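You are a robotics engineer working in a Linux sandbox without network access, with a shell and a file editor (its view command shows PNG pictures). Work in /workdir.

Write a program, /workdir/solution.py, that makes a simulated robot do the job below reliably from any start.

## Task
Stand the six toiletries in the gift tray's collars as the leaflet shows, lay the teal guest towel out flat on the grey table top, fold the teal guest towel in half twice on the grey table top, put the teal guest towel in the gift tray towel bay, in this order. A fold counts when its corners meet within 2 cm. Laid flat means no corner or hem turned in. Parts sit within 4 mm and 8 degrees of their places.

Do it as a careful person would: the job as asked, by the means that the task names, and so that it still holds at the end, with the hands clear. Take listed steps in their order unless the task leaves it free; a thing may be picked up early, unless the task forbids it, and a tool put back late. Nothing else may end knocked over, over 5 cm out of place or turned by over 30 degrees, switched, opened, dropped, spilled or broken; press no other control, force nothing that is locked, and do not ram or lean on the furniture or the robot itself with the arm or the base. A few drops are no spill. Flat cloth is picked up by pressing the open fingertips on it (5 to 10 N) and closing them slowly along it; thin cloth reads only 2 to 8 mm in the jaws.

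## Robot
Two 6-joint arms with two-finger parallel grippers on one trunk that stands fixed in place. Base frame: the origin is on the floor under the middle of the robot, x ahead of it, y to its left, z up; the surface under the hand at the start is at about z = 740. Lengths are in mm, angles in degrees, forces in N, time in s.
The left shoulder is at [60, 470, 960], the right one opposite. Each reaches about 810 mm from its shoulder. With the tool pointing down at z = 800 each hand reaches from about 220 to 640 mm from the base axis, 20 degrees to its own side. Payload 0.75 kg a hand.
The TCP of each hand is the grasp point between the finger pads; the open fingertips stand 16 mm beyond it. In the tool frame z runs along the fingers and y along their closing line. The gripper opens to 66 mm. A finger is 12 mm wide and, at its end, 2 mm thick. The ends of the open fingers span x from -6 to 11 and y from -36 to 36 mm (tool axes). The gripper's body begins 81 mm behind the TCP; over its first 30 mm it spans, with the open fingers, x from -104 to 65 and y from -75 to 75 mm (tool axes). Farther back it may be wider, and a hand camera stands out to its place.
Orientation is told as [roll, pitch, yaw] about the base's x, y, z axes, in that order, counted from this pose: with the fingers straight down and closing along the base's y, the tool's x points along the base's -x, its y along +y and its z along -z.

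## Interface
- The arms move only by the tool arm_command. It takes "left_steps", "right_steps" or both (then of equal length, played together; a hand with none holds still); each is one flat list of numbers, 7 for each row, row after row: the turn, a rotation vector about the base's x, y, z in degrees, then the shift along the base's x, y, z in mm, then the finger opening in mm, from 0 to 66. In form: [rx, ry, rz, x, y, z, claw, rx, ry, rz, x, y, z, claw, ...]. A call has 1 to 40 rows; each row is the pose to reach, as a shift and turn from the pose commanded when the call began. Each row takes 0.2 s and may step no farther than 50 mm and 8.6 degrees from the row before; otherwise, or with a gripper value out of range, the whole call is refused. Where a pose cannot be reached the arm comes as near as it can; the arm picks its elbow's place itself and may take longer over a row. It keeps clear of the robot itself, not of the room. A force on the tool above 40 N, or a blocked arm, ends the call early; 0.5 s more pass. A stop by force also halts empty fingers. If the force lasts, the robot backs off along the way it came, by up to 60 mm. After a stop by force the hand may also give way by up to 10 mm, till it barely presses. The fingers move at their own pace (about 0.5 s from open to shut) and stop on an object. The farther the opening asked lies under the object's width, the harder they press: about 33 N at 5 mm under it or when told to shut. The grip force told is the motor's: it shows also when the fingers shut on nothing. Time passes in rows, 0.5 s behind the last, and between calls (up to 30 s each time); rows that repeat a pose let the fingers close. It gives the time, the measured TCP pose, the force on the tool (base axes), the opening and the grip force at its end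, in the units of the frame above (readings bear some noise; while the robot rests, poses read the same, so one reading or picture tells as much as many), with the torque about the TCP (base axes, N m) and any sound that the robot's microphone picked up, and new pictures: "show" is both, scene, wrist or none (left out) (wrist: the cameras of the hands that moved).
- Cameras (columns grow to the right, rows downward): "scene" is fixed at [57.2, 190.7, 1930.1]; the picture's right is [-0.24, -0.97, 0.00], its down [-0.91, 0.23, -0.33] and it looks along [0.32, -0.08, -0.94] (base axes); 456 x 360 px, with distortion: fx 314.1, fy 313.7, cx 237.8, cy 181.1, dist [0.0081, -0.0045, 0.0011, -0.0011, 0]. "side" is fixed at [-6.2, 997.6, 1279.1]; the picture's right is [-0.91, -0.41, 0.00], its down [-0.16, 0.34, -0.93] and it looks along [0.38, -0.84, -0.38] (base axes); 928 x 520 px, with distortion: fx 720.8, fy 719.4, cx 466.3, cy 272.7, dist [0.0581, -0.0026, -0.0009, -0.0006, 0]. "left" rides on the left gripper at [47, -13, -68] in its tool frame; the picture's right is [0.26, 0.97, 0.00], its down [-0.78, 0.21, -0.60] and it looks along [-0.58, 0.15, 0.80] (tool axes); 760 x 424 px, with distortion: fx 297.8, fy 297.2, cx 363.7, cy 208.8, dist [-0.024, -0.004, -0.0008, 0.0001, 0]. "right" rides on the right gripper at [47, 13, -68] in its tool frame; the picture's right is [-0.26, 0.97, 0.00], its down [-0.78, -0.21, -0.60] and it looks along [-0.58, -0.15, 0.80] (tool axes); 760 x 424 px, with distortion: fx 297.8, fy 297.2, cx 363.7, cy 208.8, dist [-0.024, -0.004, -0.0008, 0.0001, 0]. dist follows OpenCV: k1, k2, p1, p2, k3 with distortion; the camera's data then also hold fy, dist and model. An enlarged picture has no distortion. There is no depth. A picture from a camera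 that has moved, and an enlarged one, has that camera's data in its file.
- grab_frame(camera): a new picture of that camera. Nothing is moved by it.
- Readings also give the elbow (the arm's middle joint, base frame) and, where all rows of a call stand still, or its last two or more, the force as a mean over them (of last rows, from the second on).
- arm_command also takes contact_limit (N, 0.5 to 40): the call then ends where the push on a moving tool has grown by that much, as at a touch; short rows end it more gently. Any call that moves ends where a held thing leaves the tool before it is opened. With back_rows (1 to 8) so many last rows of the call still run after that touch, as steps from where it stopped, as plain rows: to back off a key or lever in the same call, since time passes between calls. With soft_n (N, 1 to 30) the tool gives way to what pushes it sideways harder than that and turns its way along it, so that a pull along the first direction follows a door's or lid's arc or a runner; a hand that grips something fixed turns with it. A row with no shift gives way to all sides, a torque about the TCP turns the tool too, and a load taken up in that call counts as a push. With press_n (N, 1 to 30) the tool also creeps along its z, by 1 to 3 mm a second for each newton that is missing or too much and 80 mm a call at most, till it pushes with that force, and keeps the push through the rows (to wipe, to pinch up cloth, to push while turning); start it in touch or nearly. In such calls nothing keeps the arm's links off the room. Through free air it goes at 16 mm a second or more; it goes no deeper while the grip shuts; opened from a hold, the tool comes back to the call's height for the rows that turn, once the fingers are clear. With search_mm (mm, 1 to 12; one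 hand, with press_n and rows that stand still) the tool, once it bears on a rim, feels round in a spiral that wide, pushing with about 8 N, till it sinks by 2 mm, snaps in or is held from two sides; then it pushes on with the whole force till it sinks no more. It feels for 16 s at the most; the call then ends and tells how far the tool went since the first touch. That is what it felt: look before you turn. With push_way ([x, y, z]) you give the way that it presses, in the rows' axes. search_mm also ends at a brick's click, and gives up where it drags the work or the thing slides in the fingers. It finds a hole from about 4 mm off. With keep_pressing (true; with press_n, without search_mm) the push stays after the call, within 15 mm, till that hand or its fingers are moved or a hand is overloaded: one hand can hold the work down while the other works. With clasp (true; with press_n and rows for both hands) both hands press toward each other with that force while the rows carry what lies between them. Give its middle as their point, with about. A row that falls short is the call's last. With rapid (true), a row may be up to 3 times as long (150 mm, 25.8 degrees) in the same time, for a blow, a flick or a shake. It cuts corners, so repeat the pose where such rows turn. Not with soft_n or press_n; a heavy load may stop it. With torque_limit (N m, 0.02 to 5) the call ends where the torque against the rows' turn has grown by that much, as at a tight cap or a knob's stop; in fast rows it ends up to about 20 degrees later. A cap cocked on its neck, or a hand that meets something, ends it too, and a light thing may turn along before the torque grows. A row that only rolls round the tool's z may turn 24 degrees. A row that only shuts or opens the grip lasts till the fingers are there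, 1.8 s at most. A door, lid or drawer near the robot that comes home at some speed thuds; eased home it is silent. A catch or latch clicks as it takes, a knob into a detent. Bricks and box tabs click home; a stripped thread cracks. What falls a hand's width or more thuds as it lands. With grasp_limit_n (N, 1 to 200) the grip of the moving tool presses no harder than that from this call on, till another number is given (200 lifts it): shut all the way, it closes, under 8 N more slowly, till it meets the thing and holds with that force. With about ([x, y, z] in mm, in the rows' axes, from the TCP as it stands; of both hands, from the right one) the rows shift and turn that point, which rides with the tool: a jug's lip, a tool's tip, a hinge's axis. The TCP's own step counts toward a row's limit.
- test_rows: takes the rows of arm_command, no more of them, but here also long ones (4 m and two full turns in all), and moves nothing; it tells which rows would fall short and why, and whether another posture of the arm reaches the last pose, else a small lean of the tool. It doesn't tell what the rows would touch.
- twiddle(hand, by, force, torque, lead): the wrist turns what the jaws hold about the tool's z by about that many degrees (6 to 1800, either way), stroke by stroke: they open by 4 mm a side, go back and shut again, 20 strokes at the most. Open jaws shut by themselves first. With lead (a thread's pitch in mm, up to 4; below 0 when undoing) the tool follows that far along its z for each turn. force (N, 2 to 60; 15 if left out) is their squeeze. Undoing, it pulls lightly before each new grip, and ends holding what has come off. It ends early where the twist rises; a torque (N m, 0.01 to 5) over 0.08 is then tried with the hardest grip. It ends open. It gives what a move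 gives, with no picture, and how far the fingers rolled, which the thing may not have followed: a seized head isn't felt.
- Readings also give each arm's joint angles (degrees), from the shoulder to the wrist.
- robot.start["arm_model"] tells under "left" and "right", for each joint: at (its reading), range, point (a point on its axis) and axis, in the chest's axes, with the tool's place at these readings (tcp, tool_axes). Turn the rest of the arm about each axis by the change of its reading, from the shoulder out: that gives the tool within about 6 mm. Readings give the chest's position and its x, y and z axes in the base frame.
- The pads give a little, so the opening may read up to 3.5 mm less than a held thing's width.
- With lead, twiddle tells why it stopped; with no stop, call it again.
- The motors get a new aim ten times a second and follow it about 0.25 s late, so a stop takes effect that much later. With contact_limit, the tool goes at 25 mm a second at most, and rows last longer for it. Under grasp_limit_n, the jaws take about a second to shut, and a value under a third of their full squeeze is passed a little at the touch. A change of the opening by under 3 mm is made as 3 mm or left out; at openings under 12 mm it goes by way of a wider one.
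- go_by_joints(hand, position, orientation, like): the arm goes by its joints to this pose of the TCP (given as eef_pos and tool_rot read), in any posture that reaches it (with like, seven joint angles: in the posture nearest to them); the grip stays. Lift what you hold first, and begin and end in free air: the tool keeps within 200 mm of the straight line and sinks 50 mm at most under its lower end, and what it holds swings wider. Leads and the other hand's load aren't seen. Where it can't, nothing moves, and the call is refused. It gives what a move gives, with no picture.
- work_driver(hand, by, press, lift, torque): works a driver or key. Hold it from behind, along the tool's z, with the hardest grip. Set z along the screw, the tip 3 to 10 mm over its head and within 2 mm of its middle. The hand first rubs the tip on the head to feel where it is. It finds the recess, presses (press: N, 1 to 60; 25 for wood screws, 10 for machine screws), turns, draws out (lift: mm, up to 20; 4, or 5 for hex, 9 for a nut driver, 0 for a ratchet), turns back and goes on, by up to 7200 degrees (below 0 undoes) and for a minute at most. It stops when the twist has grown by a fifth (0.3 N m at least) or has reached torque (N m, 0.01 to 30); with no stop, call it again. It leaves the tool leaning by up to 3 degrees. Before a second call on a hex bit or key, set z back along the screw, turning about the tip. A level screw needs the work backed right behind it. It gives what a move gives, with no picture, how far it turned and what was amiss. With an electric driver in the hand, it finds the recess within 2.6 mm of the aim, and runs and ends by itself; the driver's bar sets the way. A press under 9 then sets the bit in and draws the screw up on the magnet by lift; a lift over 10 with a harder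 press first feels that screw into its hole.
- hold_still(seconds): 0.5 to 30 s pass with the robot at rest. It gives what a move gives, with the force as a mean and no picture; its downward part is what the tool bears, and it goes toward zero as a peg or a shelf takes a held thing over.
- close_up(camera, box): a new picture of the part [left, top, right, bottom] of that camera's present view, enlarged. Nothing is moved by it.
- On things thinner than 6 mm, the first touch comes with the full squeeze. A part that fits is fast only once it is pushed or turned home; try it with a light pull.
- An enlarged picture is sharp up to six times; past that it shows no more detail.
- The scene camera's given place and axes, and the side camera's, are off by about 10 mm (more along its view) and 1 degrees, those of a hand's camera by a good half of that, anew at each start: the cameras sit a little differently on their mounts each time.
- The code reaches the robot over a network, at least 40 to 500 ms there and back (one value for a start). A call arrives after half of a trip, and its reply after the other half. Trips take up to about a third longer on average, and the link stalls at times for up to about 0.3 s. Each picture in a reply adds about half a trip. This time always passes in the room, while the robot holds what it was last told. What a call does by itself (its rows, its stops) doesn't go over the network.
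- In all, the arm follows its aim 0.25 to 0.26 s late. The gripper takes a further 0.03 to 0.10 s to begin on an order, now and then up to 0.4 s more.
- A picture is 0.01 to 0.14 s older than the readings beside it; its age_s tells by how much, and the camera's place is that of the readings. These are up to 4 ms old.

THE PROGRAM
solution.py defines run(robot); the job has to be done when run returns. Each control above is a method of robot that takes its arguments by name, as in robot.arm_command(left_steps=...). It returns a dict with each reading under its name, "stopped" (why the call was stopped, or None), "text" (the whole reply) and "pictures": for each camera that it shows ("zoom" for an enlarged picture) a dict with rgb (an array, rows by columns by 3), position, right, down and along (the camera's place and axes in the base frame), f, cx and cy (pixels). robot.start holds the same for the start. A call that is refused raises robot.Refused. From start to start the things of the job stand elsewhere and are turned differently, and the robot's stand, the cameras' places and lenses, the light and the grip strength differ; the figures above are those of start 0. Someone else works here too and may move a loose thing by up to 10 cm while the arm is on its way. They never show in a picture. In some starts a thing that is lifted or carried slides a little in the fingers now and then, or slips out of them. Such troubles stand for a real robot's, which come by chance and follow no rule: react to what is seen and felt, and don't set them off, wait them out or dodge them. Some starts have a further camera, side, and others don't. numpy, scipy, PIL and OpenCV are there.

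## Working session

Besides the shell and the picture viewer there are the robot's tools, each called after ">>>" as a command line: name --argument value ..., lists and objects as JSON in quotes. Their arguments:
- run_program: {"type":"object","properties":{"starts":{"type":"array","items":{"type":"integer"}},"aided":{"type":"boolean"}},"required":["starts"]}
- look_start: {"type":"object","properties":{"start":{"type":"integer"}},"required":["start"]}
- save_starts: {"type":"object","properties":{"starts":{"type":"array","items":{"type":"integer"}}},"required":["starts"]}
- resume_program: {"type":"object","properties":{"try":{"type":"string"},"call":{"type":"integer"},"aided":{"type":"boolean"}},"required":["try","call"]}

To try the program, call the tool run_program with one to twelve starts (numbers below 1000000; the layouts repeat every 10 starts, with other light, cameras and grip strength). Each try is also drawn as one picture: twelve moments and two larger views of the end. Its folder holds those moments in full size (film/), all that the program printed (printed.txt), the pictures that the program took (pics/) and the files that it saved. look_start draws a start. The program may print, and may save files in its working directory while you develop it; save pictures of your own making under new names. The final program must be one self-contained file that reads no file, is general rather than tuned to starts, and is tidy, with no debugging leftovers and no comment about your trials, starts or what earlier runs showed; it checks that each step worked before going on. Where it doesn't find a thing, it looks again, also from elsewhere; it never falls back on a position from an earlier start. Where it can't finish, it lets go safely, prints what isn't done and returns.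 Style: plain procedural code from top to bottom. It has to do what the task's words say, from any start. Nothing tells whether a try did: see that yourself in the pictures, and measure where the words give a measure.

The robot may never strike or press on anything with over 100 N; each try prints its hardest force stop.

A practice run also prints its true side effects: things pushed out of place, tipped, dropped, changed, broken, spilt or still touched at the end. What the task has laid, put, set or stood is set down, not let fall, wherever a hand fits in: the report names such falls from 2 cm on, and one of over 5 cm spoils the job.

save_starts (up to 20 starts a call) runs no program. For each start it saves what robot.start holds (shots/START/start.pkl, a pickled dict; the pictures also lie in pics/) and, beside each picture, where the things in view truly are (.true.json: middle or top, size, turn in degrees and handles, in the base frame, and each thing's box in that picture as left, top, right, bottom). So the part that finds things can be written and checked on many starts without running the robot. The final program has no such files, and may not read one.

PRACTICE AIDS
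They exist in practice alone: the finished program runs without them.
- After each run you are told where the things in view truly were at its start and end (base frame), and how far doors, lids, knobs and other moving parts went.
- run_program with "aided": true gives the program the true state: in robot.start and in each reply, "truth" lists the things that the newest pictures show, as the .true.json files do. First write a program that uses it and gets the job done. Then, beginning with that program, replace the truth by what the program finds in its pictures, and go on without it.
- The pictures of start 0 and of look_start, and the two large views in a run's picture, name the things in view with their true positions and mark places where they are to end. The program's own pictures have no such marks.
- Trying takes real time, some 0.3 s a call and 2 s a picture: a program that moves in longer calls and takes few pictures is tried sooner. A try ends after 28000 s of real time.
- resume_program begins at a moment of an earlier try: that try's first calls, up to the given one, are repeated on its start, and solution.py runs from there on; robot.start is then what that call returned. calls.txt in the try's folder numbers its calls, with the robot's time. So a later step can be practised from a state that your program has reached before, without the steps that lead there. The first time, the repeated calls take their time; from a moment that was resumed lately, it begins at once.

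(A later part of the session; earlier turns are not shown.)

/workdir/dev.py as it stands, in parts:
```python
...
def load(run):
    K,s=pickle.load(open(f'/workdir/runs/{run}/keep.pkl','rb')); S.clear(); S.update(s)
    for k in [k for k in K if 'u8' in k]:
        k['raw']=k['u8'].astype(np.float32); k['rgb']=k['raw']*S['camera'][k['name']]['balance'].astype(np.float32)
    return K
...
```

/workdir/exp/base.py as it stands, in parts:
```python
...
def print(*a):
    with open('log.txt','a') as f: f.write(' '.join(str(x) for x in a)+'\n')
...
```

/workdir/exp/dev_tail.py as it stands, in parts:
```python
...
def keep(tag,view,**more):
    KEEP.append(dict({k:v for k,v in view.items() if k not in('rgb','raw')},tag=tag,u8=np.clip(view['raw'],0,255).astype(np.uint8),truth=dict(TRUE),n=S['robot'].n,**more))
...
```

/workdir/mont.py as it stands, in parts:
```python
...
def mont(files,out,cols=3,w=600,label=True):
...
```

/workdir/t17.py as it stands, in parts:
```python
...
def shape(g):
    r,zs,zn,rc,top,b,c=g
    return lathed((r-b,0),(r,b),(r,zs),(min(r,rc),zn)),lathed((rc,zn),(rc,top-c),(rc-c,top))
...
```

View /workdir/runs/076_start46/film.png

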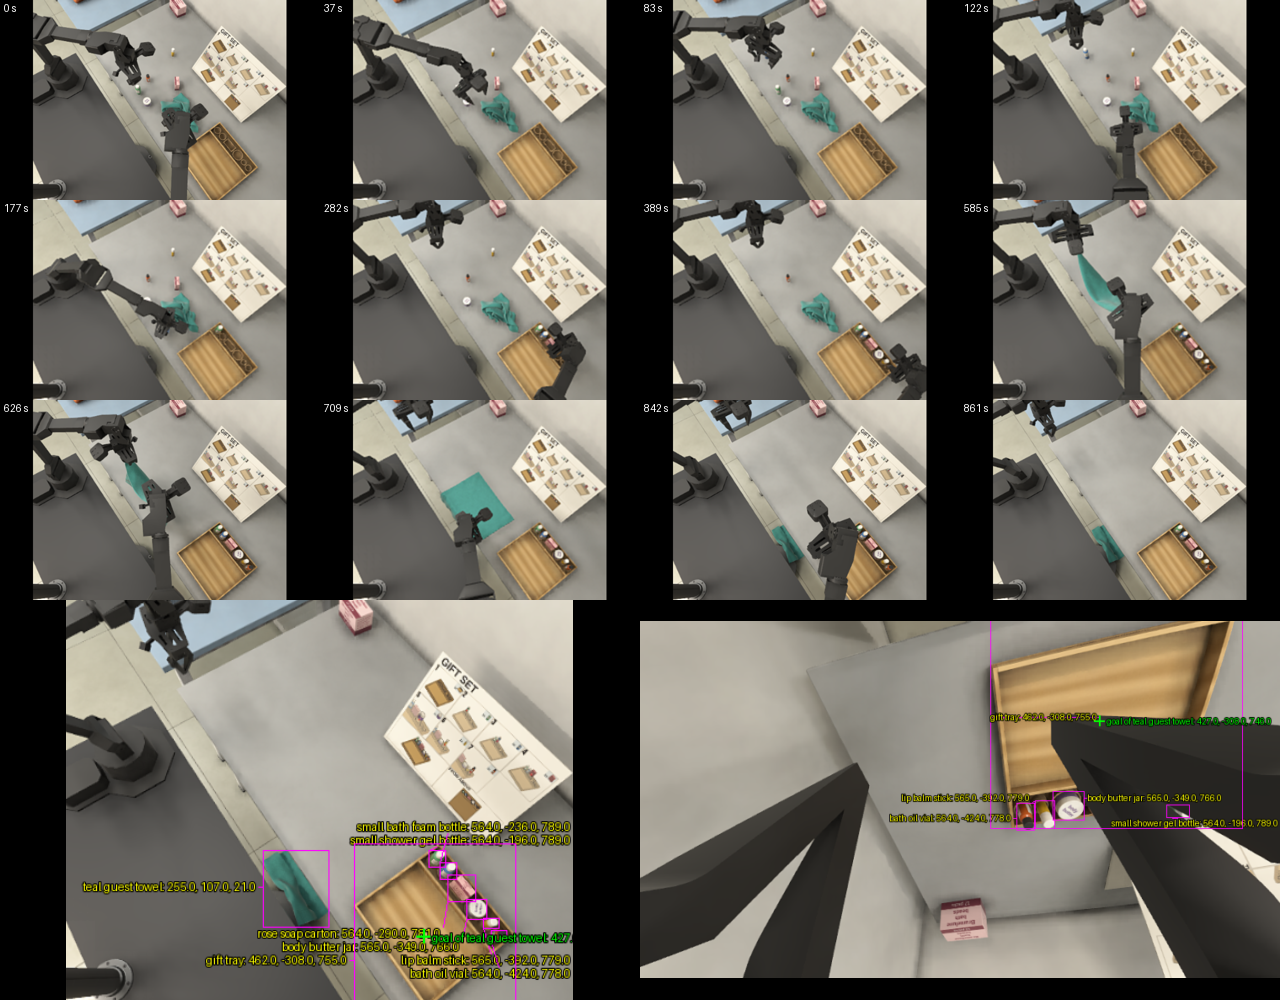

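```bash
cd /workdir && grep -h EDGES runs/076_*/log.txt | cut -c1-120; grep -E "SHOW|hold|sight|GATHER|hang|lifted" runs/076_start46/log.txt | tail -32 | cut -c1-200; grep -n "def find_table_edges" -B2 -A32 src/f_survey.py; cat > mv.py <<'E'
import sys,pickle,numpy as np,cv2
from mont import mont
ims=[]; cols=int(sys.argv[1])
for run in sys.argv[3:]:
    run,_,rng=run.partition(':'); K,s=pickle.load(open(f'runs/{run}/keep.pkl','rb')); row=[]
    for k in K:
        if 'map' in k:
            a,b=k['map']; m=np.where((a.max(-1,keepdims=True)>0)&((np.arange(a.shape[1])[None,:,None]>287)|(b.max(-1,keepdims=True)==0)),a,b)
            im=np.ascontiguousarray(np.clip(m[...,::-1]*1.3,0,255).astype(np.uint8))
            px=lambda p:(int((p[1]+330)/1.5),int((p[0]-130)/1.5))
            for p in k.get('hold',[]): cv2.circle(im,px(p),6,(0,0,255),2)
            for i,c in enumerate(k['C']): cv2.circle(im,px(c),3,(0,255,255),-1)
            im=np.ascontiguousarray(im[:330,80:][::-1,::-1]); cv2.putText(im,f"{run[-2:]} {k['n']}",(3,20),0,.7,(255,255,255),2); row.append(im)
    if rng: row=eval('row[%s]'%rng.replace('-',':'))
    ims+=row
mont(ims,'v/a.png',cols,int(sys.argv[2])); print(len(ims))
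E
python3 mv.py 7 290 076_start42:1-8 076_start47:1-7 076_start43:3-7 076_start53:1-7 076_start57:1-6
```

```text
EDGES 195.29740100941342 598.0 tray [ 359.3 -410.5  740.6] [ 366. -409.  755.  -90.    0.]
EDGES 212.53757771709724 746.0 tray [ 406.5 -260.3  740.5] [ 411. -260.  755.  -90.    0.]
EDGES 195.66256955627745 602.0 tray [ 367.7 -410.   741.3] [ 362. -411.  755.  -90.    0.]
EDGES 205.7441441384379 692.0 tray [ 357.7 -316.2  741.3] [ 360. -311.  755.  -90.    0.]
EDGES 194.48031923067254 594.0 tray [ 366.5 -407.9  741.5] [ 364. -409.  755.  -90.    0.]
EDGES 198.20959228179862 776.0 tray [ 368.2 -310.1  740.9] [ 362. -310.  755.  -89.    0.]
EDGES 172.1044942633785 692.0 tray [ 464.1 -312.9  741.7] [ 462. -308.  755.  -90.    0.]
EDGES 220.4563607033528 648.0 tray [ 410.5 -359.9  740.9] [ 410. -360.  755.  -90.    0.]
EDGES 193.99549854009757 546.0 tray [ 364.  -465.2  740.8] [ 360. -462.  755.  -90.    0.]
EDGES 222.136945946335 546.0 tray [ 412.1 -461.9  741.8] [ 410. -459.  755.  -90.    0.]
EDGES 207.77771554968308 694.0 tray [ 363.8 -314.6  740.5] [ 364. -310.  755.  -90.    0.]
EDGES 219.86541749246345 646.0 tray [ 413.9 -360.3  742.1] [ 415. -359.  755.  -90.    0.]
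#418 grab_frame left look<look_<look_<sight_vertex<sight_vertex_
   sight left [266.5 249.4 740. ] -> None true [251. 284. 705.]
#419 grab_frame right look<look_<look_<sight_vertex<sight_vertex_
   sight right [262.  -39.7 740. ] -> None true [247. -69. 696.]
SHOW  [[519, 277, 743], [251, 284, 705], [247, -69, 696], [508, -79, 745]] open 0.89 top 748.0 hems [(253, 4), (357, 6), (257, 2), (346, 5)]
   hold [('l', [284.0, 248.0], -1, 0), ('r', [280.0, -41.0], -1, 0)]
#427 grab_frame left look<look_<look_<sight_vertex<sight_vertex_
   sight left [266.  248.6 740. ] -> None true [251. 284. 705.]
#428 grab_frame right look<look_<look_<sight_vertex<sight_vertex_
   sight right [262.  -40.2 740. ] -> [247.8 -38.7 740. ] true [247. -69. 696.]
SHOW  [[519, 277, 743], [251, 284, 705], [247, -69, 696], [508, -79, 745]] open 0.89 top 748.0 hems [(356, 6), (256, 3), (347, 4), (254, 3)]
   hold [('l', [285.0, 259.0], -52, 0)]
#436 grab_frame left look<look_<look_<sight_vertex<sight_vertex_
   sight left [269.8 278.6 740. ] -> [255.9 280.  740. ] true [251. 284. 705.]
#440 grab_frame left look<look_<look_<sight_vertex<sight_vertex_
   sight left [255.9 280.  740. ] -> [242.4 278.8 740. ] true [239. 285. 718.]
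   GATHER pinch 7 True [('l', 2.5)]
#443 t=774 real=2159 move<travel<hang r n=16 [ 329.2 -332.1  947.4] F=[-7.6 -3.2 -2.4] o=65.9 g=0.0    
#446 grab_frame right look<look_<look_<hang<hang_
   hang left 473.0 true 519 from corners [573. 596. 526. 502.] 0.0
SHOW  [[502, 281, 743], [251, 275, 691], [247, -70, 696], [508, -76, 745]] open 0.86 top 748.0 hems [(255, 2), (359, 5), (248, 5), (342, 9)]
   hold [('l', [281.0, 245.0], 0, 0), ('r', [282.0, -16.0], 0, 0)]
#459 grab_frame left look<look_<look_<sight_vertex<sight_vertex_
   sight left [263.1 244.7 740. ] -> [248.6 244.6 740. ] true [251. 275. 691.]
#460 grab_frame right look<look_<look_<sight_vertex<sight_vertex_
   sight right [264.  -15.6 740. ] -> [249.6 -10.4 740. ] true [247. -70. 696.]
#465 grab_frame left look<look_<look_<sight_vertex<sight_vertex_
   sight left [248.6 244.6 740. ] -> [245.9 240.  740. ] true [267. 275. 673.]
#466 grab_frame right look<look_<look_<sight_vertex<sight_vertex_
   sight right [249.6 -10.4 740. ] -> [249.4 -11.1 740. ] true [257. -65. 676.]
   GATHER pinch 7 True [('l', 3.6), ('r', 3.6)]
   lifted (206.72685327713165, 360) True [[183.0, 62.0, 227.0, 302.0], [304.0, 243.0, 70.0, 186.0]]
161-
162-
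163:def find_table_edges():
164-    """Measure the x of the table's near edge and the y of its left edge."""
165-    start = np.array([S["tray"][0][0] + 30, 410, TABLE])
166-    for x, y, yaw, tilt in ((320, 470, 0, -22), (340, 560, 10, -18), (310, 400, -15, -22), (330, 450, 70, -10)):
167-        travel("left", (np.array([x, y, 1040.0]), attitude(yaw, tilt)), pace=42)
168-        view = look("left")
169-        near, left = way_to_edge(view, start, -X), way_to_edge(view, start, Y)
170-        if near and left and min(near, left) > 90:
171-            S.update({"near edge": start[0] - near, "left edge": start[1] + left})
172-            return
173-    raise GiveUp("the table's edges cannot be made out")
24
```

View /workdir/v/a.png

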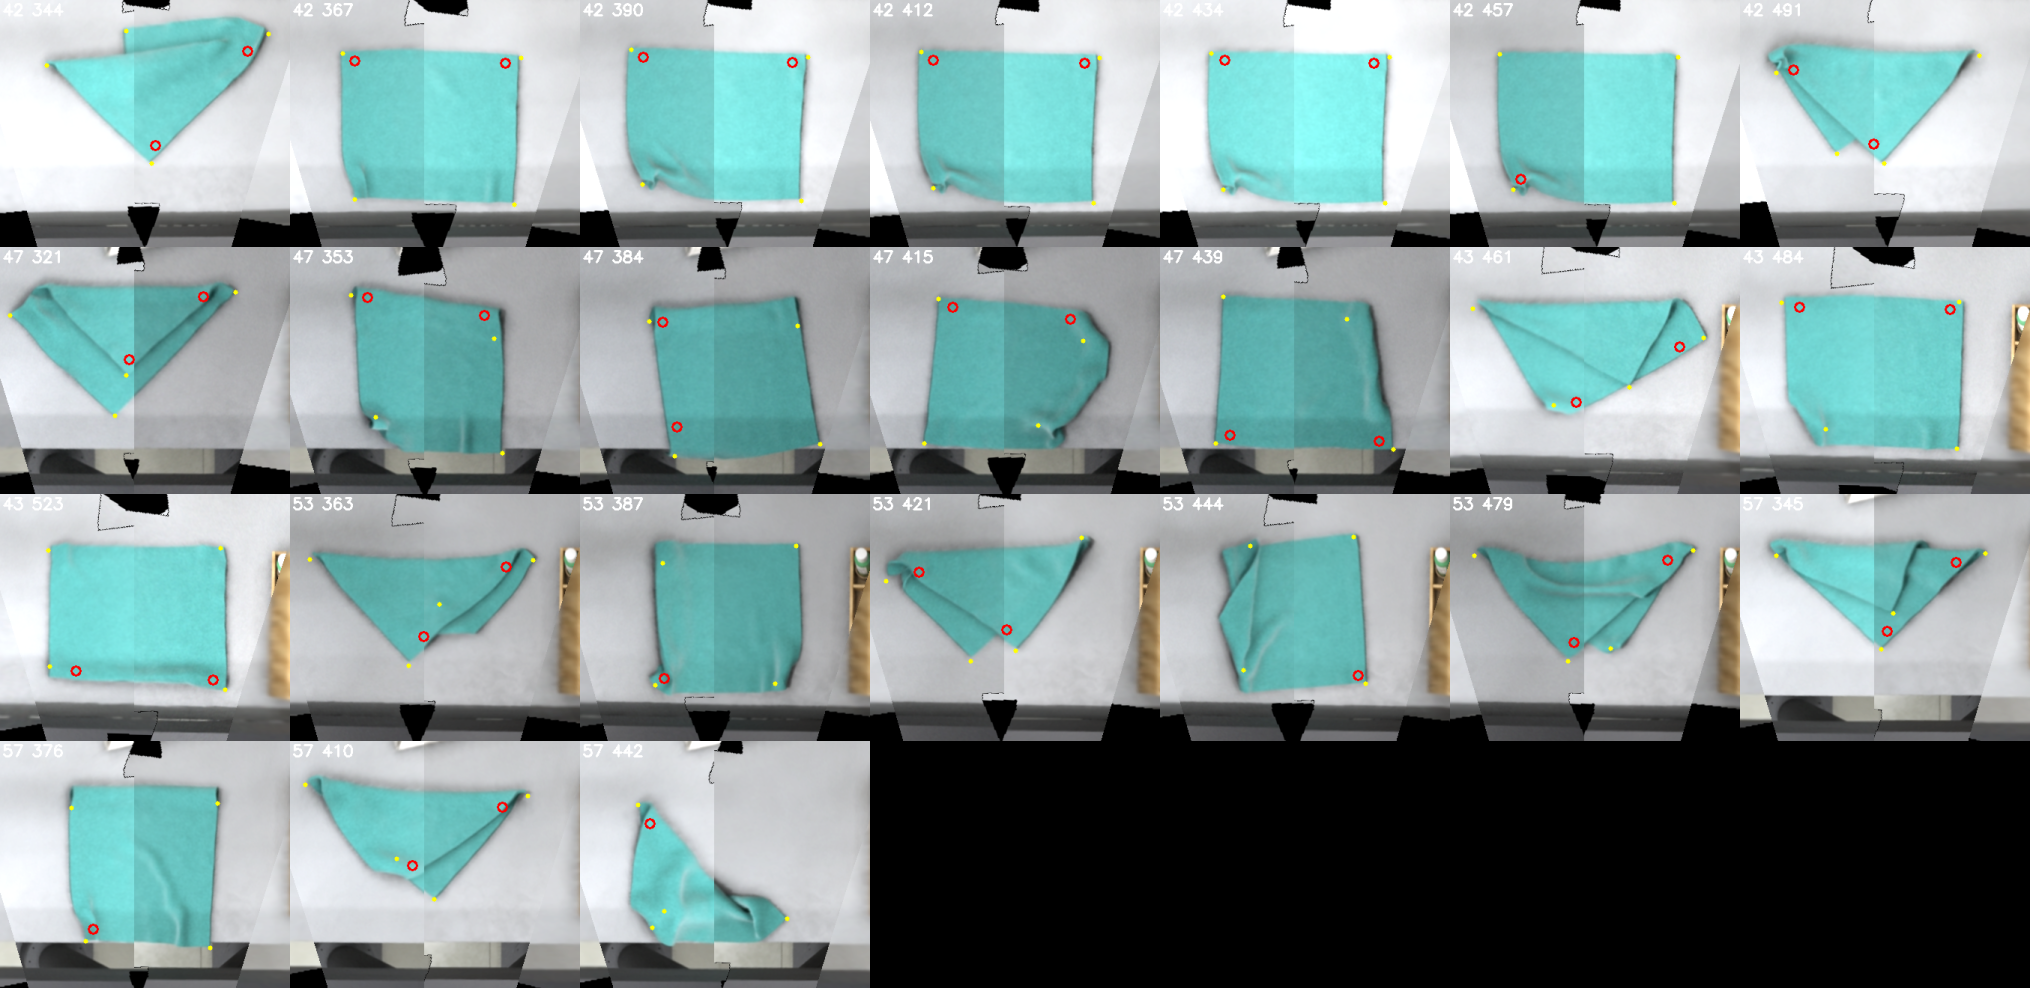

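```bash
cd /workdir; ls; wc -l src/*.py; cat mk.py
```

```text
__pycache__
an1.py
an2.py
an3.py
an4.py
cal0.py
chk.py
counter
dev.py
exp
kin.py
kv.py
lastpic.py
lg.sh
mk.py
mkp.sh
mkq.sh
mock.py
mont.py
mv.py
pics
pv.py
res.sh
runs
shots
solution.py
src
st.py
start0
sub.py
sv.py
sv2.py
sv3.py
t1.py
t10.py
t11.py
t12.py
t13.py
t14.py
t15.py
t16.py
t17.py
t18.py
t19.py
t2.py
t20.py
t21.py
t22.py
t23.py
t24.py
t25.py
t26.py
t27.py
t28.py
t29.py
t3.py
t30.py
t31.py
t32.py
t33.py
t34.py
t35.py
t36.py
t37.py
t38.py
t39.py
t4.py
t40.py
t41.py
t42.py
t43.py
t44.py
t45.py
t46.py
t47.py
t48.py
t49.py
t5.py
t50.py
t51.py
t52.py
t53.py
t54.py
t55.py
t56.py
t57.py
t58.py
t59.py
t6.py
t60.py
t61.py
t62.py
t63.py
t64.py
t65.py
t66.py
t7.py
t8.py
t9.py
tl.sh
v
vis0.py
   268 src/a_motion.py
   268 src/b_vision.py
   116 src/c_tray.py
   249 src/d_things.py
   123 src/e_room.py
   173 src/f_survey.py
   426 src/g_items.py
   125 src/h_cloth.py
   241 src/i_hold.py
   175 src/j_flat.py
   284 src/k_fold.py
    78 src/l_run.py
  2526 total
import sys,glob
src=''.join(open(f).read() for f in sorted(glob.glob('/workdir/src/[a-z]_*.py')))
if len(sys.argv)>1: src+=open('/workdir/exp/dev_tail.py').read()+''.join(open(f).read() for f in sys.argv[1:] if f!='-')
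compile(src,'solution.py','exec'); open('/workdir/solution.py','w').write(src); print(len(src.splitlines()),'lines')
```

```bash
cd /workdir; cat src/f_survey.py
```

```text
# ---------------------------------------------------------------- taking stock

def find_tray():
    """Find the tray roughly, with the scene camera or else with the right hand's."""
    for name in ("scene", "right"):
        view = look(name)
        guess = search_tray(view)
        if guess is not None:
            S["tray"] = guess
            return
    for y in (-400, -100):
        go("right", (np.array([300.0, y, 1100]), attitude(facing("right", np.array([300.0, y, 0])))))
        guess = search_tray(look("right"))
        if guess is not None:
            S["tray"] = guess
            return
    raise GiveUp("the gift tray is nowhere to be seen")


def viewpoints(hand, count):
    """Poses of the hand that see the tray and differ in their joints as much as they can."""
    middle, poses = S["tray"][0], []
    for yaw, tilt, roll in block(np.arange(-120, 81, 20), np.arange(-25, 46, 14), (-30, -15, 0, 15, 30)):
        for distance in (300, 380) if hand == "right" else (460, 530, 600, 680, 760):
            pose = pose_to_see(hand, middle, attitude(yaw, tilt, roll), distance)
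            corners = np.r_[placed(pose, PALM_CORNERS), [pose[0]]]
            low, high = corners.min(0), corners.max(0)
            behind_tray = high[0] > middle[0] + TRAY_HALF and low[2] < 1060
            free = (low > ([90, -640, 890] if hand == "right" else [90, -150, 920])).all() and not behind_tray
            if free and slack(hand, pose) > 8 and abs(read_joints(hand, pose)[5]) < 115:
                poses.append(pose)
    if len(poses) < count:
        raise GiveUp("the %s hand cannot look at the tray" % hand)
    q = np.array([read_joints(hand, pose) for pose in poses]) * [1, 1, 1, 1, 1, 0.6]
    chosen = [int(np.linalg.norm(q - q.mean(0), axis=1).argmin())]
    while len(chosen) < count:
        chosen.append(int(np.linalg.norm(q[:, None] - q[chosen], axis=2).min(1).argmax()))
    return [poses[i] for i in chosen[:1] + sorted(chosen[1:], key=lambda i: q[i, 5])]


def agree_on_tray(views):
    """Calibrate from these views of the tray; tells whether enough of each hand's agree."""
    for doubt in (60, 5):
        guesses = [as_taken(view, S["tray"]) if doubt < 10 else S["tray"] for view in views]
        fits = [fit_tray(view, guess, doubt) for view, guess in zip(views, guesses)]
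        sightings = [(view, pose, firmness) for view, (pose, share, firmness) in zip(views, fits) if share > 0.35]
        if not sightings:
            return False
        misfits = calibrate(sightings)
    agreeing = [view["name"] for (view, _, _), misfit in zip(sightings, misfits) if misfit < 6]
    return all(agreeing.count(hand) >= 6 for hand in HANDS)


def learn_the_rig():
    """Look at the tray from many poses and work out where the hands and the cameras really are."""
    for _ in range(3):
        find_tray()
        views = []
        for hand in ("right", "left"):
            whole = []
            for number, pose in enumerate(viewpoints(hand, 8)):
                travel(hand, pose, pace=42)
                if number in (0, 4):
                    whole.append(look(hand))
                    learn_balance(whole[-1])
                if hand == "right" and number == 0:
                    sides = [chain(S["tray"], (np.zeros(3), turn(Z * yaw))) for yaw in (0, 90, 180, 270)]
                    S["tray"] = max(sides, key=lambda side: fit_tray(whole[0], side, 60)[1])
                if hand == "left" and number == 0:
                    views.append(look("scene", tray_points(90)))
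                views.append(look(hand, tray_points(60)))
            S["camera"][hand]["fingers"] = find_fingers(hand, whole)[0]
            park(hand)
        if agree_on_tray(views):
            return
    raise GiveUp("the cameras do not agree on where the tray is")


def overview(hand, number=0, points=None):
    """A picture of the table from high over it; the numbers give different standpoints."""
    x, y, yaw, tilt = ((-110, 330, -25, -5), (-110, 150, -30, 0), (-60, 480, -5, -12), (-130, 220, 20, -5),
                       (-40, 250, -60, -10))[number % 5]
    goal = np.array([S["tray"][0][0] + x, SIDE[hand] * y, 1070]), attitude(SIDE[hand] * yaw, tilt)
    S["arm"][hand]["claw"] = 66.0
    travel(hand, goal, pace=42)
    return look(hand, points)


def note_heap(views):
    """Keep the crumpled towel as points to stay clear of."""
    cloth = towel_map(views, TABLE + 15, 10.0)
    cells = np.argwhere(cloth)
    heights = np.minimum(8 + 12 * cv2.distanceTransform(cloth.astype(np.uint8), cv2.DIST_L2, 3)[cloth], 65)
    if len(cells) > 50:
        S["heap"] = np.c_[MAP_LOW + 10.0 * cells, TABLE + heights]


def note_items(views, names):
    """Keep the rough places of those of the items that the views show somewhere new."""
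    for name in names:
        seen = [(view, *found) for view in views for found in glimpses(view, name)[:2]]
        known, best = S["item"].get(name), 0.15
        if known is not None:
            gaps = [length((place - middle_of(name, known))[:2]) for _, place, _ in seen]
            seen = [entry for entry, gap in zip(seen, gaps) if min(gaps) > 35 and gap < 160]
        for view, place, pixels in seen:
            pose, share = recognise(view, name, place, pixels)
            witnesses = sum(length(place - other) < 35 for _, other, _ in seen) - 1
            ruled_out = sum(other == name and length((place - spot)[:2]) < 25 for other, spot in S["ruled out"])
            merit = (share + 0.3 * witnesses + 0.1 * standing(pose) + 0.05 * np.log(len(pixels) / 8)) / (1 + ruled_out)
            if merit > best:
                S["item"][name], best = pose, merit


def take_stock():
    """Find the leaflet, the towel and the toiletries."""
    views = [look("scene", block((150, 900), (-400, 600), (TABLE,))), overview("right", 1)]
    park("right")
    for number in range(1, 6):
        views.append(overview("left", number))
        if number > 1:
            S["leaflet"] = S["leaflet"] or search_leaflet(views)
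            note_items(views[1:], [name for name in ITEMS if name not in S["item"]])
            if S["leaflet"] and len(S["item"]) == len(ITEMS):
                break
    note_items(views, [name for name in ITEMS if name not in S["item"]])
    note_heap(views)


def read_leaflet():
    """Give each toiletry its collar. Only the two bottles fit each other's; the leaflet's finished tray shows their order."""
    if not S["leaflet"]:
        raise GiveUp("the leaflet is nowhere to be seen")
    spots, bottles = block(np.arange(-150, -79, 0.5), np.arange(52, 101, 0.5), (0,))[:, :2], list(COLLARS)[:2]
    page = placed(S["leaflet"], on_page(spots))
    for hand in HANDS:
        park(OTHER[hand])
        for number in range(1, 6):
            view = overview(hand, number, page)
            inks = [spots[sample(tint(view["rgb"], ITEMS[name]["hue"], 2.0), project(view, page)[None])[0] > 0.04]
                    for name in bottles]
            if all(20 < len(ink) < 600 for ink in inks):
                right, up = np.median(inks[1], axis=0) - np.median(inks[0], axis=0)
                if 5 < abs(right) < 17 and abs(up) < 9:
                    S["collar"].update(zip(bottles, bottles if right > 0 else bottles[::-1]))
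                    return
    raise GiveUp("the leaflet cannot be read")


def way_to_edge(view, start, way):
    """How far the bare table top goes on that way from the point; None if its edge does not show."""
    ways = np.arange(0, 500, 2.0)
    points = start + ways[:, None] * way + np.arange(-84, 85, 6.0)[:, None, None] * np.cross(Z, way)
    profile = sample(np.where(behind_fingers(view), np.nan, brightness(view["rgb"])), project(view, points))
    steps = np.ma.masked_invalid(np.abs(profile[:, 4:] - profile[:, :-4]))
    steps = np.ma.median(steps, axis=0).filled(0) * (steps.count(0) > 8)
    first = (steps > 0.17).argmax()
    return ways[first + steps[first:first + 6].argmax() + 2] if steps[first] > 0.17 else None


def find_table_edges():
    """Measure the x of the table's near edge and the y of its left edge."""
    start = np.array([S["tray"][0][0] + 30, 410, TABLE])
    for x, y, yaw, tilt in ((320, 470, 0, -22), (340, 560, 10, -18), (310, 400, -15, -22), (330, 450, 70, -10)):
        travel("left", (np.array([x, y, 1040.0]), attitude(yaw, tilt)), pace=42)
        view = look("left")
        near, left = way_to_edge(view, start, -X), way_to_edge(view, start, Y)
        if near and left and min(near, left) > 90:
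            S.update({"near edge": start[0] - near, "left edge": start[1] + left})
            return
    raise GiveUp("the table's edges cannot be made out")
```

```bash
cd /workdir; cat src/j_flat.py; cat src/l_run.py
```

```text
# ---------------------------------------------------------------- laying the towel flat

def hang(hand):
    """Lift the towel by the spot that the hand holds until it hangs free before the other hand's camera;
    gives how far it reaches down."""
    here, other = hand_pose(hand)[0], OTHER[hand]
    top = np.array([S["place"][1] + 100, 60 - 60 * SIDE[hand], TABLE + 480])
    S["arm"][other]["claw"] = 66.0
    travel(other, (at(top - 330 * SIDE[hand] * Y, TABLE + 210), attitude(90 * SIDE[hand], 15)), pace=42)
    sweep({hand: [at(here, max(here[2], TABLE + 130)), at((here + top) / 2, TABLE + 440), top]}, pace=26, rest=5)
    view, S["towel"] = look(other), at(top, TABLE)
    depths = np.arange(230.0, 476, 3)
    plane = hand_pose(hand)[0] + block(np.arange(-110, 111, 3), (0,), -depths).reshape(-1, len(depths), 3)
    widths = (sample(tint(view["rgb"], TEAL, 2.0), project(view, plane)) > 0.035).sum(0)
    return depths[widths > 1].max(initial=230)


def lay_tail(hand, reach):
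    """Lower the hanging towel to the hand's side, so that its lowest corner trails on the table."""
    top, aside = hand_pose(hand)[0], SIDE[hand] * Y
    sweep({hand: [at(top, TABLE + reach + 25), at(top + 120 * aside, TABLE + reach - 30),
                  at(top + 250 * aside, TABLE + max(reach - 150, 110))]}, pace=24)


def take_tail(hand):
    """Pinch the tip of the tail that lies before the hand; tells whether it was caught."""
    cloth = towel_map([look(hand)], TABLE + PLY / 2, 2.0)
    tips = vertices(outline_of(cloth, MAP_LOW, 2.0), 165) if cloth.sum() > 500 else []
    for tip in sorted(tips, key=lambda tip: tip["angle"] / 4 - SIDE[hand] * tip["point"][1])[:1]:
        for _, pose in pinches(hand, tip, 18)[:1]:
            return bool(pinch({hand: pose}, {hand: tip}))
    return False


def spread_diagonal(hand):
    """Pass the towel from hand to hand, each taking the corner that hangs lowest, until they hold two
    opposite corners; then spread it, doubled along that diagonal."""
    for turn_number in range(6):
        reach = hang(hand)
        if not has_cloth(hand):
            return
        lay_tail(hand, reach)
        if not has_cloth(hand) or not take_tail(OTHER[hand]):
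            continue
        if reach < 405 - 10 * turn_number:
            lift_abreast(min(reach - 50, 250), 400)
        elif spread_out(min(reach - 45, 390), True):
            return
        hand = OTHER[hand] if has_cloth(OTHER[hand]) else hand
    put_down(hand)


def put_down(hand):
    """Lower what the hand holds of the towel to the table, and let go."""
    y, near = S["place"]
    S["towel"] = np.array([near + 130, y - 50, TABLE])
    sweep({hand: [at(S["towel"], max(hand_pose(hand)[0][2], TABLE + 150)), S["towel"] + 45 * Z]}, pace=20)
    release({hand: np.zeros(3)})


def take_anywhere(loop):
    """Pinch the towel at the sharpest vertex that a hand can reach, or farther in where it may lie in plies."""
    inset = 42 if len(hems_of(loop)) > 2 and area_of(loop) < 0.6 else S["dice"].uniform(20, 30)
    options = [(cost + vertex["angle"] / 15 + S["dice"].uniform(0, 2), hand, vertex, pose)
               for vertex in vertices(loop, 165) for hand in HANDS for cost, pose in pinches(hand, vertex, inset)[:1]]
    for _, hand, vertex, pose in sorted(options, key=lambda option: option[0])[:1]:
        pinch({hand: pose}, {hand: vertex})


def upper_hem(views, loop):
    """Where the towel lies doubled along a diagonal, a pair of spots on the long hem of the upper ply. That hem
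    shows as a dark line from one end of the diagonal across the lower ply."""
    gaps = np.linalg.norm(loop[:, None] - loop, axis=2)
    tips, polygon = loop[list(np.unravel_index(gaps.argmax(), gaps.shape))], loop[:, :2].astype(np.float32)
    if gaps.max() < 400:
        return []
    ways, lines = np.arange(60.0, 356, 5), []
    for end, far_end in (tips, tips[::-1]):
        side = np.sign(np.cross(far_end - end, loop.mean(0) - end)[2])
        for angle, offset, _ in block(np.arange(28, 58), np.arange(-21, 40, 3), (0,)):
            along = heading(bearing(far_end - end) + side * angle)
            inward = -side * np.cross(Z, along)
            lines.append((at(end + offset * inward, TABLE + 1.5 * PLY), along, inward))
    starts, alongs, inwards = (np.array(part)[:, None] for part in zip(*lines))
    points = starts + alongs * ways[:, None]
    depth = np.array([cv2.pointPolygonTest(polygon, (x, y), True) for x, y in points[:, ::4, :2].reshape(-1, 2)])
    depth = np.repeat(depth.reshape(len(lines), -1), 4, axis=1)[:, :len(ways)]
    dark = np.clip(shade(views, points, inwards) - 0.08, 0, 0.12) * np.where(depth > 14, 1, 0.3 * (depth > -8))
    best = dark.sum(1).argmax()
    start, along, inward = lines[best]
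    last = ways[dark[best] > 0].max(initial=0)
    spots = []
    for way in (max(55, ways[(dark[best] > 0) & (depth[best] > -8)].min(initial=0) - 10), last - 25):
        point = at(start + way * along, TABLE)
        spot = spot_on(loop, point, inward, 36)
        spots.append(moved(spot, point - spot["point"], inward))
    return [(0, *spots)] if length(spots[0]["point"] - spots[1]["point"]) > 170 else []


def hem_pairs(loop, hem):
    """Pairs of spots near the ends of a hem, with how much less good they are than its corners."""
    first, last = (end["point"] for end in hem["ends"])
    return [(a + b, spot_on(loop, first + (29 + 24 * a) * hem["along"], hem["inward"]),
             spot_on(loop, last - (29 + 24 * b) * hem["along"], hem["inward"]))
            for a in range(3) for b in range(3) if hem["length"] - 24 * (a + b) > 255]


def long_hems(loop):
    """Pairs of spots on the long hems; the hem that was held last is the likeliest to be turned in."""
    return [(cost + abs(TOWEL[1] - hem["length"]) / 15 + hem["bulge"] / 8 + 2 * (abs(hem["middle"][0] - S["laid"]) < 80)
             + 3 * abs(hem["along"][0]) + S["dice"].uniform(0, 1.5), a, b)
            for hem in hems_of(loop) for cost, a, b in hem_pairs(loop, hem) if np.ptp(loop @ hem["along"]) > TOWEL[1] - 28]


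def spread_hem(poses, spots):
    """Pinch a hem with both hands, anew where one has caught a second ply, and spread the towel by it."""
    if not pinch(poses, spots):
        return False
    for _ in range(2):
        thick = [hand for hand in HANDS if opening(hand) > 6.2]
        if thick:
            goals = {hand: (at(hand_pose(hand)[0] + 7 * heading(S["dice"].uniform(0, 360)), TABLE + 1.5 * PLY), hand_pose(hand)[1])
                     for hand in thick}
            release({hand: 0 * X for hand in thick}, height=15)
            come_down(goals, 30.0, 2, 7)
            if not gather({hand: 0 * X for hand in thick}, 7):
                return False
    span = hand_pose("left")[0] - hand_pose("right")[0]
    spread_out(length(span), np.cross(span, spots["left"]["inward"])[2] > 0)
    return True


def midway(loop, hem):
    """The spot in the middle of a hem, known by that hem and both its corners."""
    point = (hem["ends"][0]["point"] + hem["ends"][1]["point"]) / 2
    spot = spot_on(loop, point, hem["inward"], int(hem["length"] / 4) + 20)
    return moved(spot, ((point - spot["point"]) @ hem["along"]) * hem["along"], hem["inward"])


def side_hold(loop, hems):
    """The poses in which the hands can pinch the middles of the left and the right hem; None if there are none."""
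    found = two_pinches(dict(left=midway(loop, hems[3]), right=midway(loop, hems[1])), 18, ALONG)
    return found and found[1]


def lies_flat(loop, hems):
    """Whether these four hems are those of the whole towel, lying as the folds need it."""
    y, near = S["place"]
    corners = np.array([hem["ends"][0]["point"] for hem in hems])
    return (all(abs(hem["length"] - size) < 16 and hem["bulge"] < 12 for hem, size in zip(hems, TOWEL[::-1] * 2))
            and hems[0]["inward"][0] > 0.97 and corners[:, 0].min() > near - 22 and abs(corners[:, 1].mean() - y) < 45
            and side_hold(loop, hems))


def lay_flat(least):
    """Spread the towel, at least that often, until it lies flat; gives its outline and its hems."""
    passes, doubled = 0, False
    for attempt in range(40):
        views, loop = survey_towel()
        hems = oblong(loop)
        if attempt >= least and hems and lies_flat(loop, hems):
            return loop, hems
        pairs = long_hems(loop) if area_of(loop) > 0.68 else upper_hem(views, loop) if doubled else []
        hold = passes < 5 and best_pair(pairs, 18)
        passes = passes + 1 if hold else 0
        if not hold:
            take_anywhere(loop)
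        elif spread_hem(*hold):
            doubled = False
        for hand in [hand for hand in HANDS if has_cloth(hand)][:1]:
            spread_diagonal(hand)
            passes, doubled = 0, True
    raise GiveUp("the towel does not come to lie flat")


# ---------------------------------------------------------------- the job

TOWEL_STEPS = ["lay the towel out flat", "fold the towel in half", "fold the towel in half again", "put the towel in its bay"]


def empty_hands():
    """Set down whatever either hand still holds."""
    for hand in HANDS:
        if hand in S["held"]:
            set_down(hand)
        elif has_cloth(hand):
            put_down(hand)


def pack_towel():
    """Take the towel through its steps, checking its outline before each. A step that leaves it as it was is
    tried again; one that spoils it, or that keeps failing, leads back to laying it flat."""
    S.update(towel=at(S["heap"].mean(0), TABLE) if len(S["heap"]) else np.array([400, 0, TABLE]), heap=np.empty((0, 3)))
    find_table_edges()
    park("left")
    choose_place()
    failures = 0
    for _ in range(40):
        if S["towel steps"] < 2:
            S["towel steps"] = 0
            loop, hems = lay_flat(least=int(failures > 0))
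            S["towel steps"] = 1
            worked = fold_once(loop, hems)
        else:
            folds = S["towel steps"] - 1
            loop = survey_towel(2 * folds)[1]
            if failures > 3 or not lies_folded(loop, folds):
                S["towel steps"], failures = 0, 0
                continue
            worked = fold_again(loop) if folds == 1 else put_in(loop) and lies_in_bay()
        empty_hands()
        S["towel steps"] += bool(worked)
        failures = 0 if worked else failures + 1
        if S["towel steps"] == len(TOWEL_STEPS):
            return
    raise GiveUp("the towel does not come to lie folded in its bay")


def stand_clear():
    """End with both hands empty, open and out of the way."""
    try:
        empty_hands()
        set_claws({hand: 66 for hand in HANDS})
        for hand in HANDS:
            park(hand)
    except (GiveUp, S["robot"].Refused):
        move({hand: [raised(hand_pose(hand), TABLE + 200)] for hand in HANDS if hand not in S["held"]})


def run(robot):
    S.clear()
    S.update({"leaflet": None, "item": {}, "heap": np.empty((0, 3)), "collar": {name: name for name in ITEMS},
              "packed": [], "ruled out": [], "failed poses": [], "misses": [],
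              "towel steps": 0, "uneven": 0, "laid": 0.0, "dice": np.random.default_rng(0)})
    set_up_arms(robot)
    set_up_cameras(robot)
    learn_balance(view_of("scene", robot.start["pictures"]["scene"]))
    try:
        learn_the_rig()
        take_stock()
        read_leaflet()
        for name in ITEMS:
            pack(name)
        pack_towel()
        for name in ITEMS:
            check_collars([name])
    except (GiveUp, robot.Refused) as trouble:
        print("Stopped:", trouble)
    stand_clear()
    undone = ["stand the %s in its collar" % name for name in ITEMS if name not in S["packed"]] + TOWEL_STEPS[S["towel steps"]:]
    print("Not done: " + "; ".join(undone) if undone else "All done.")
```

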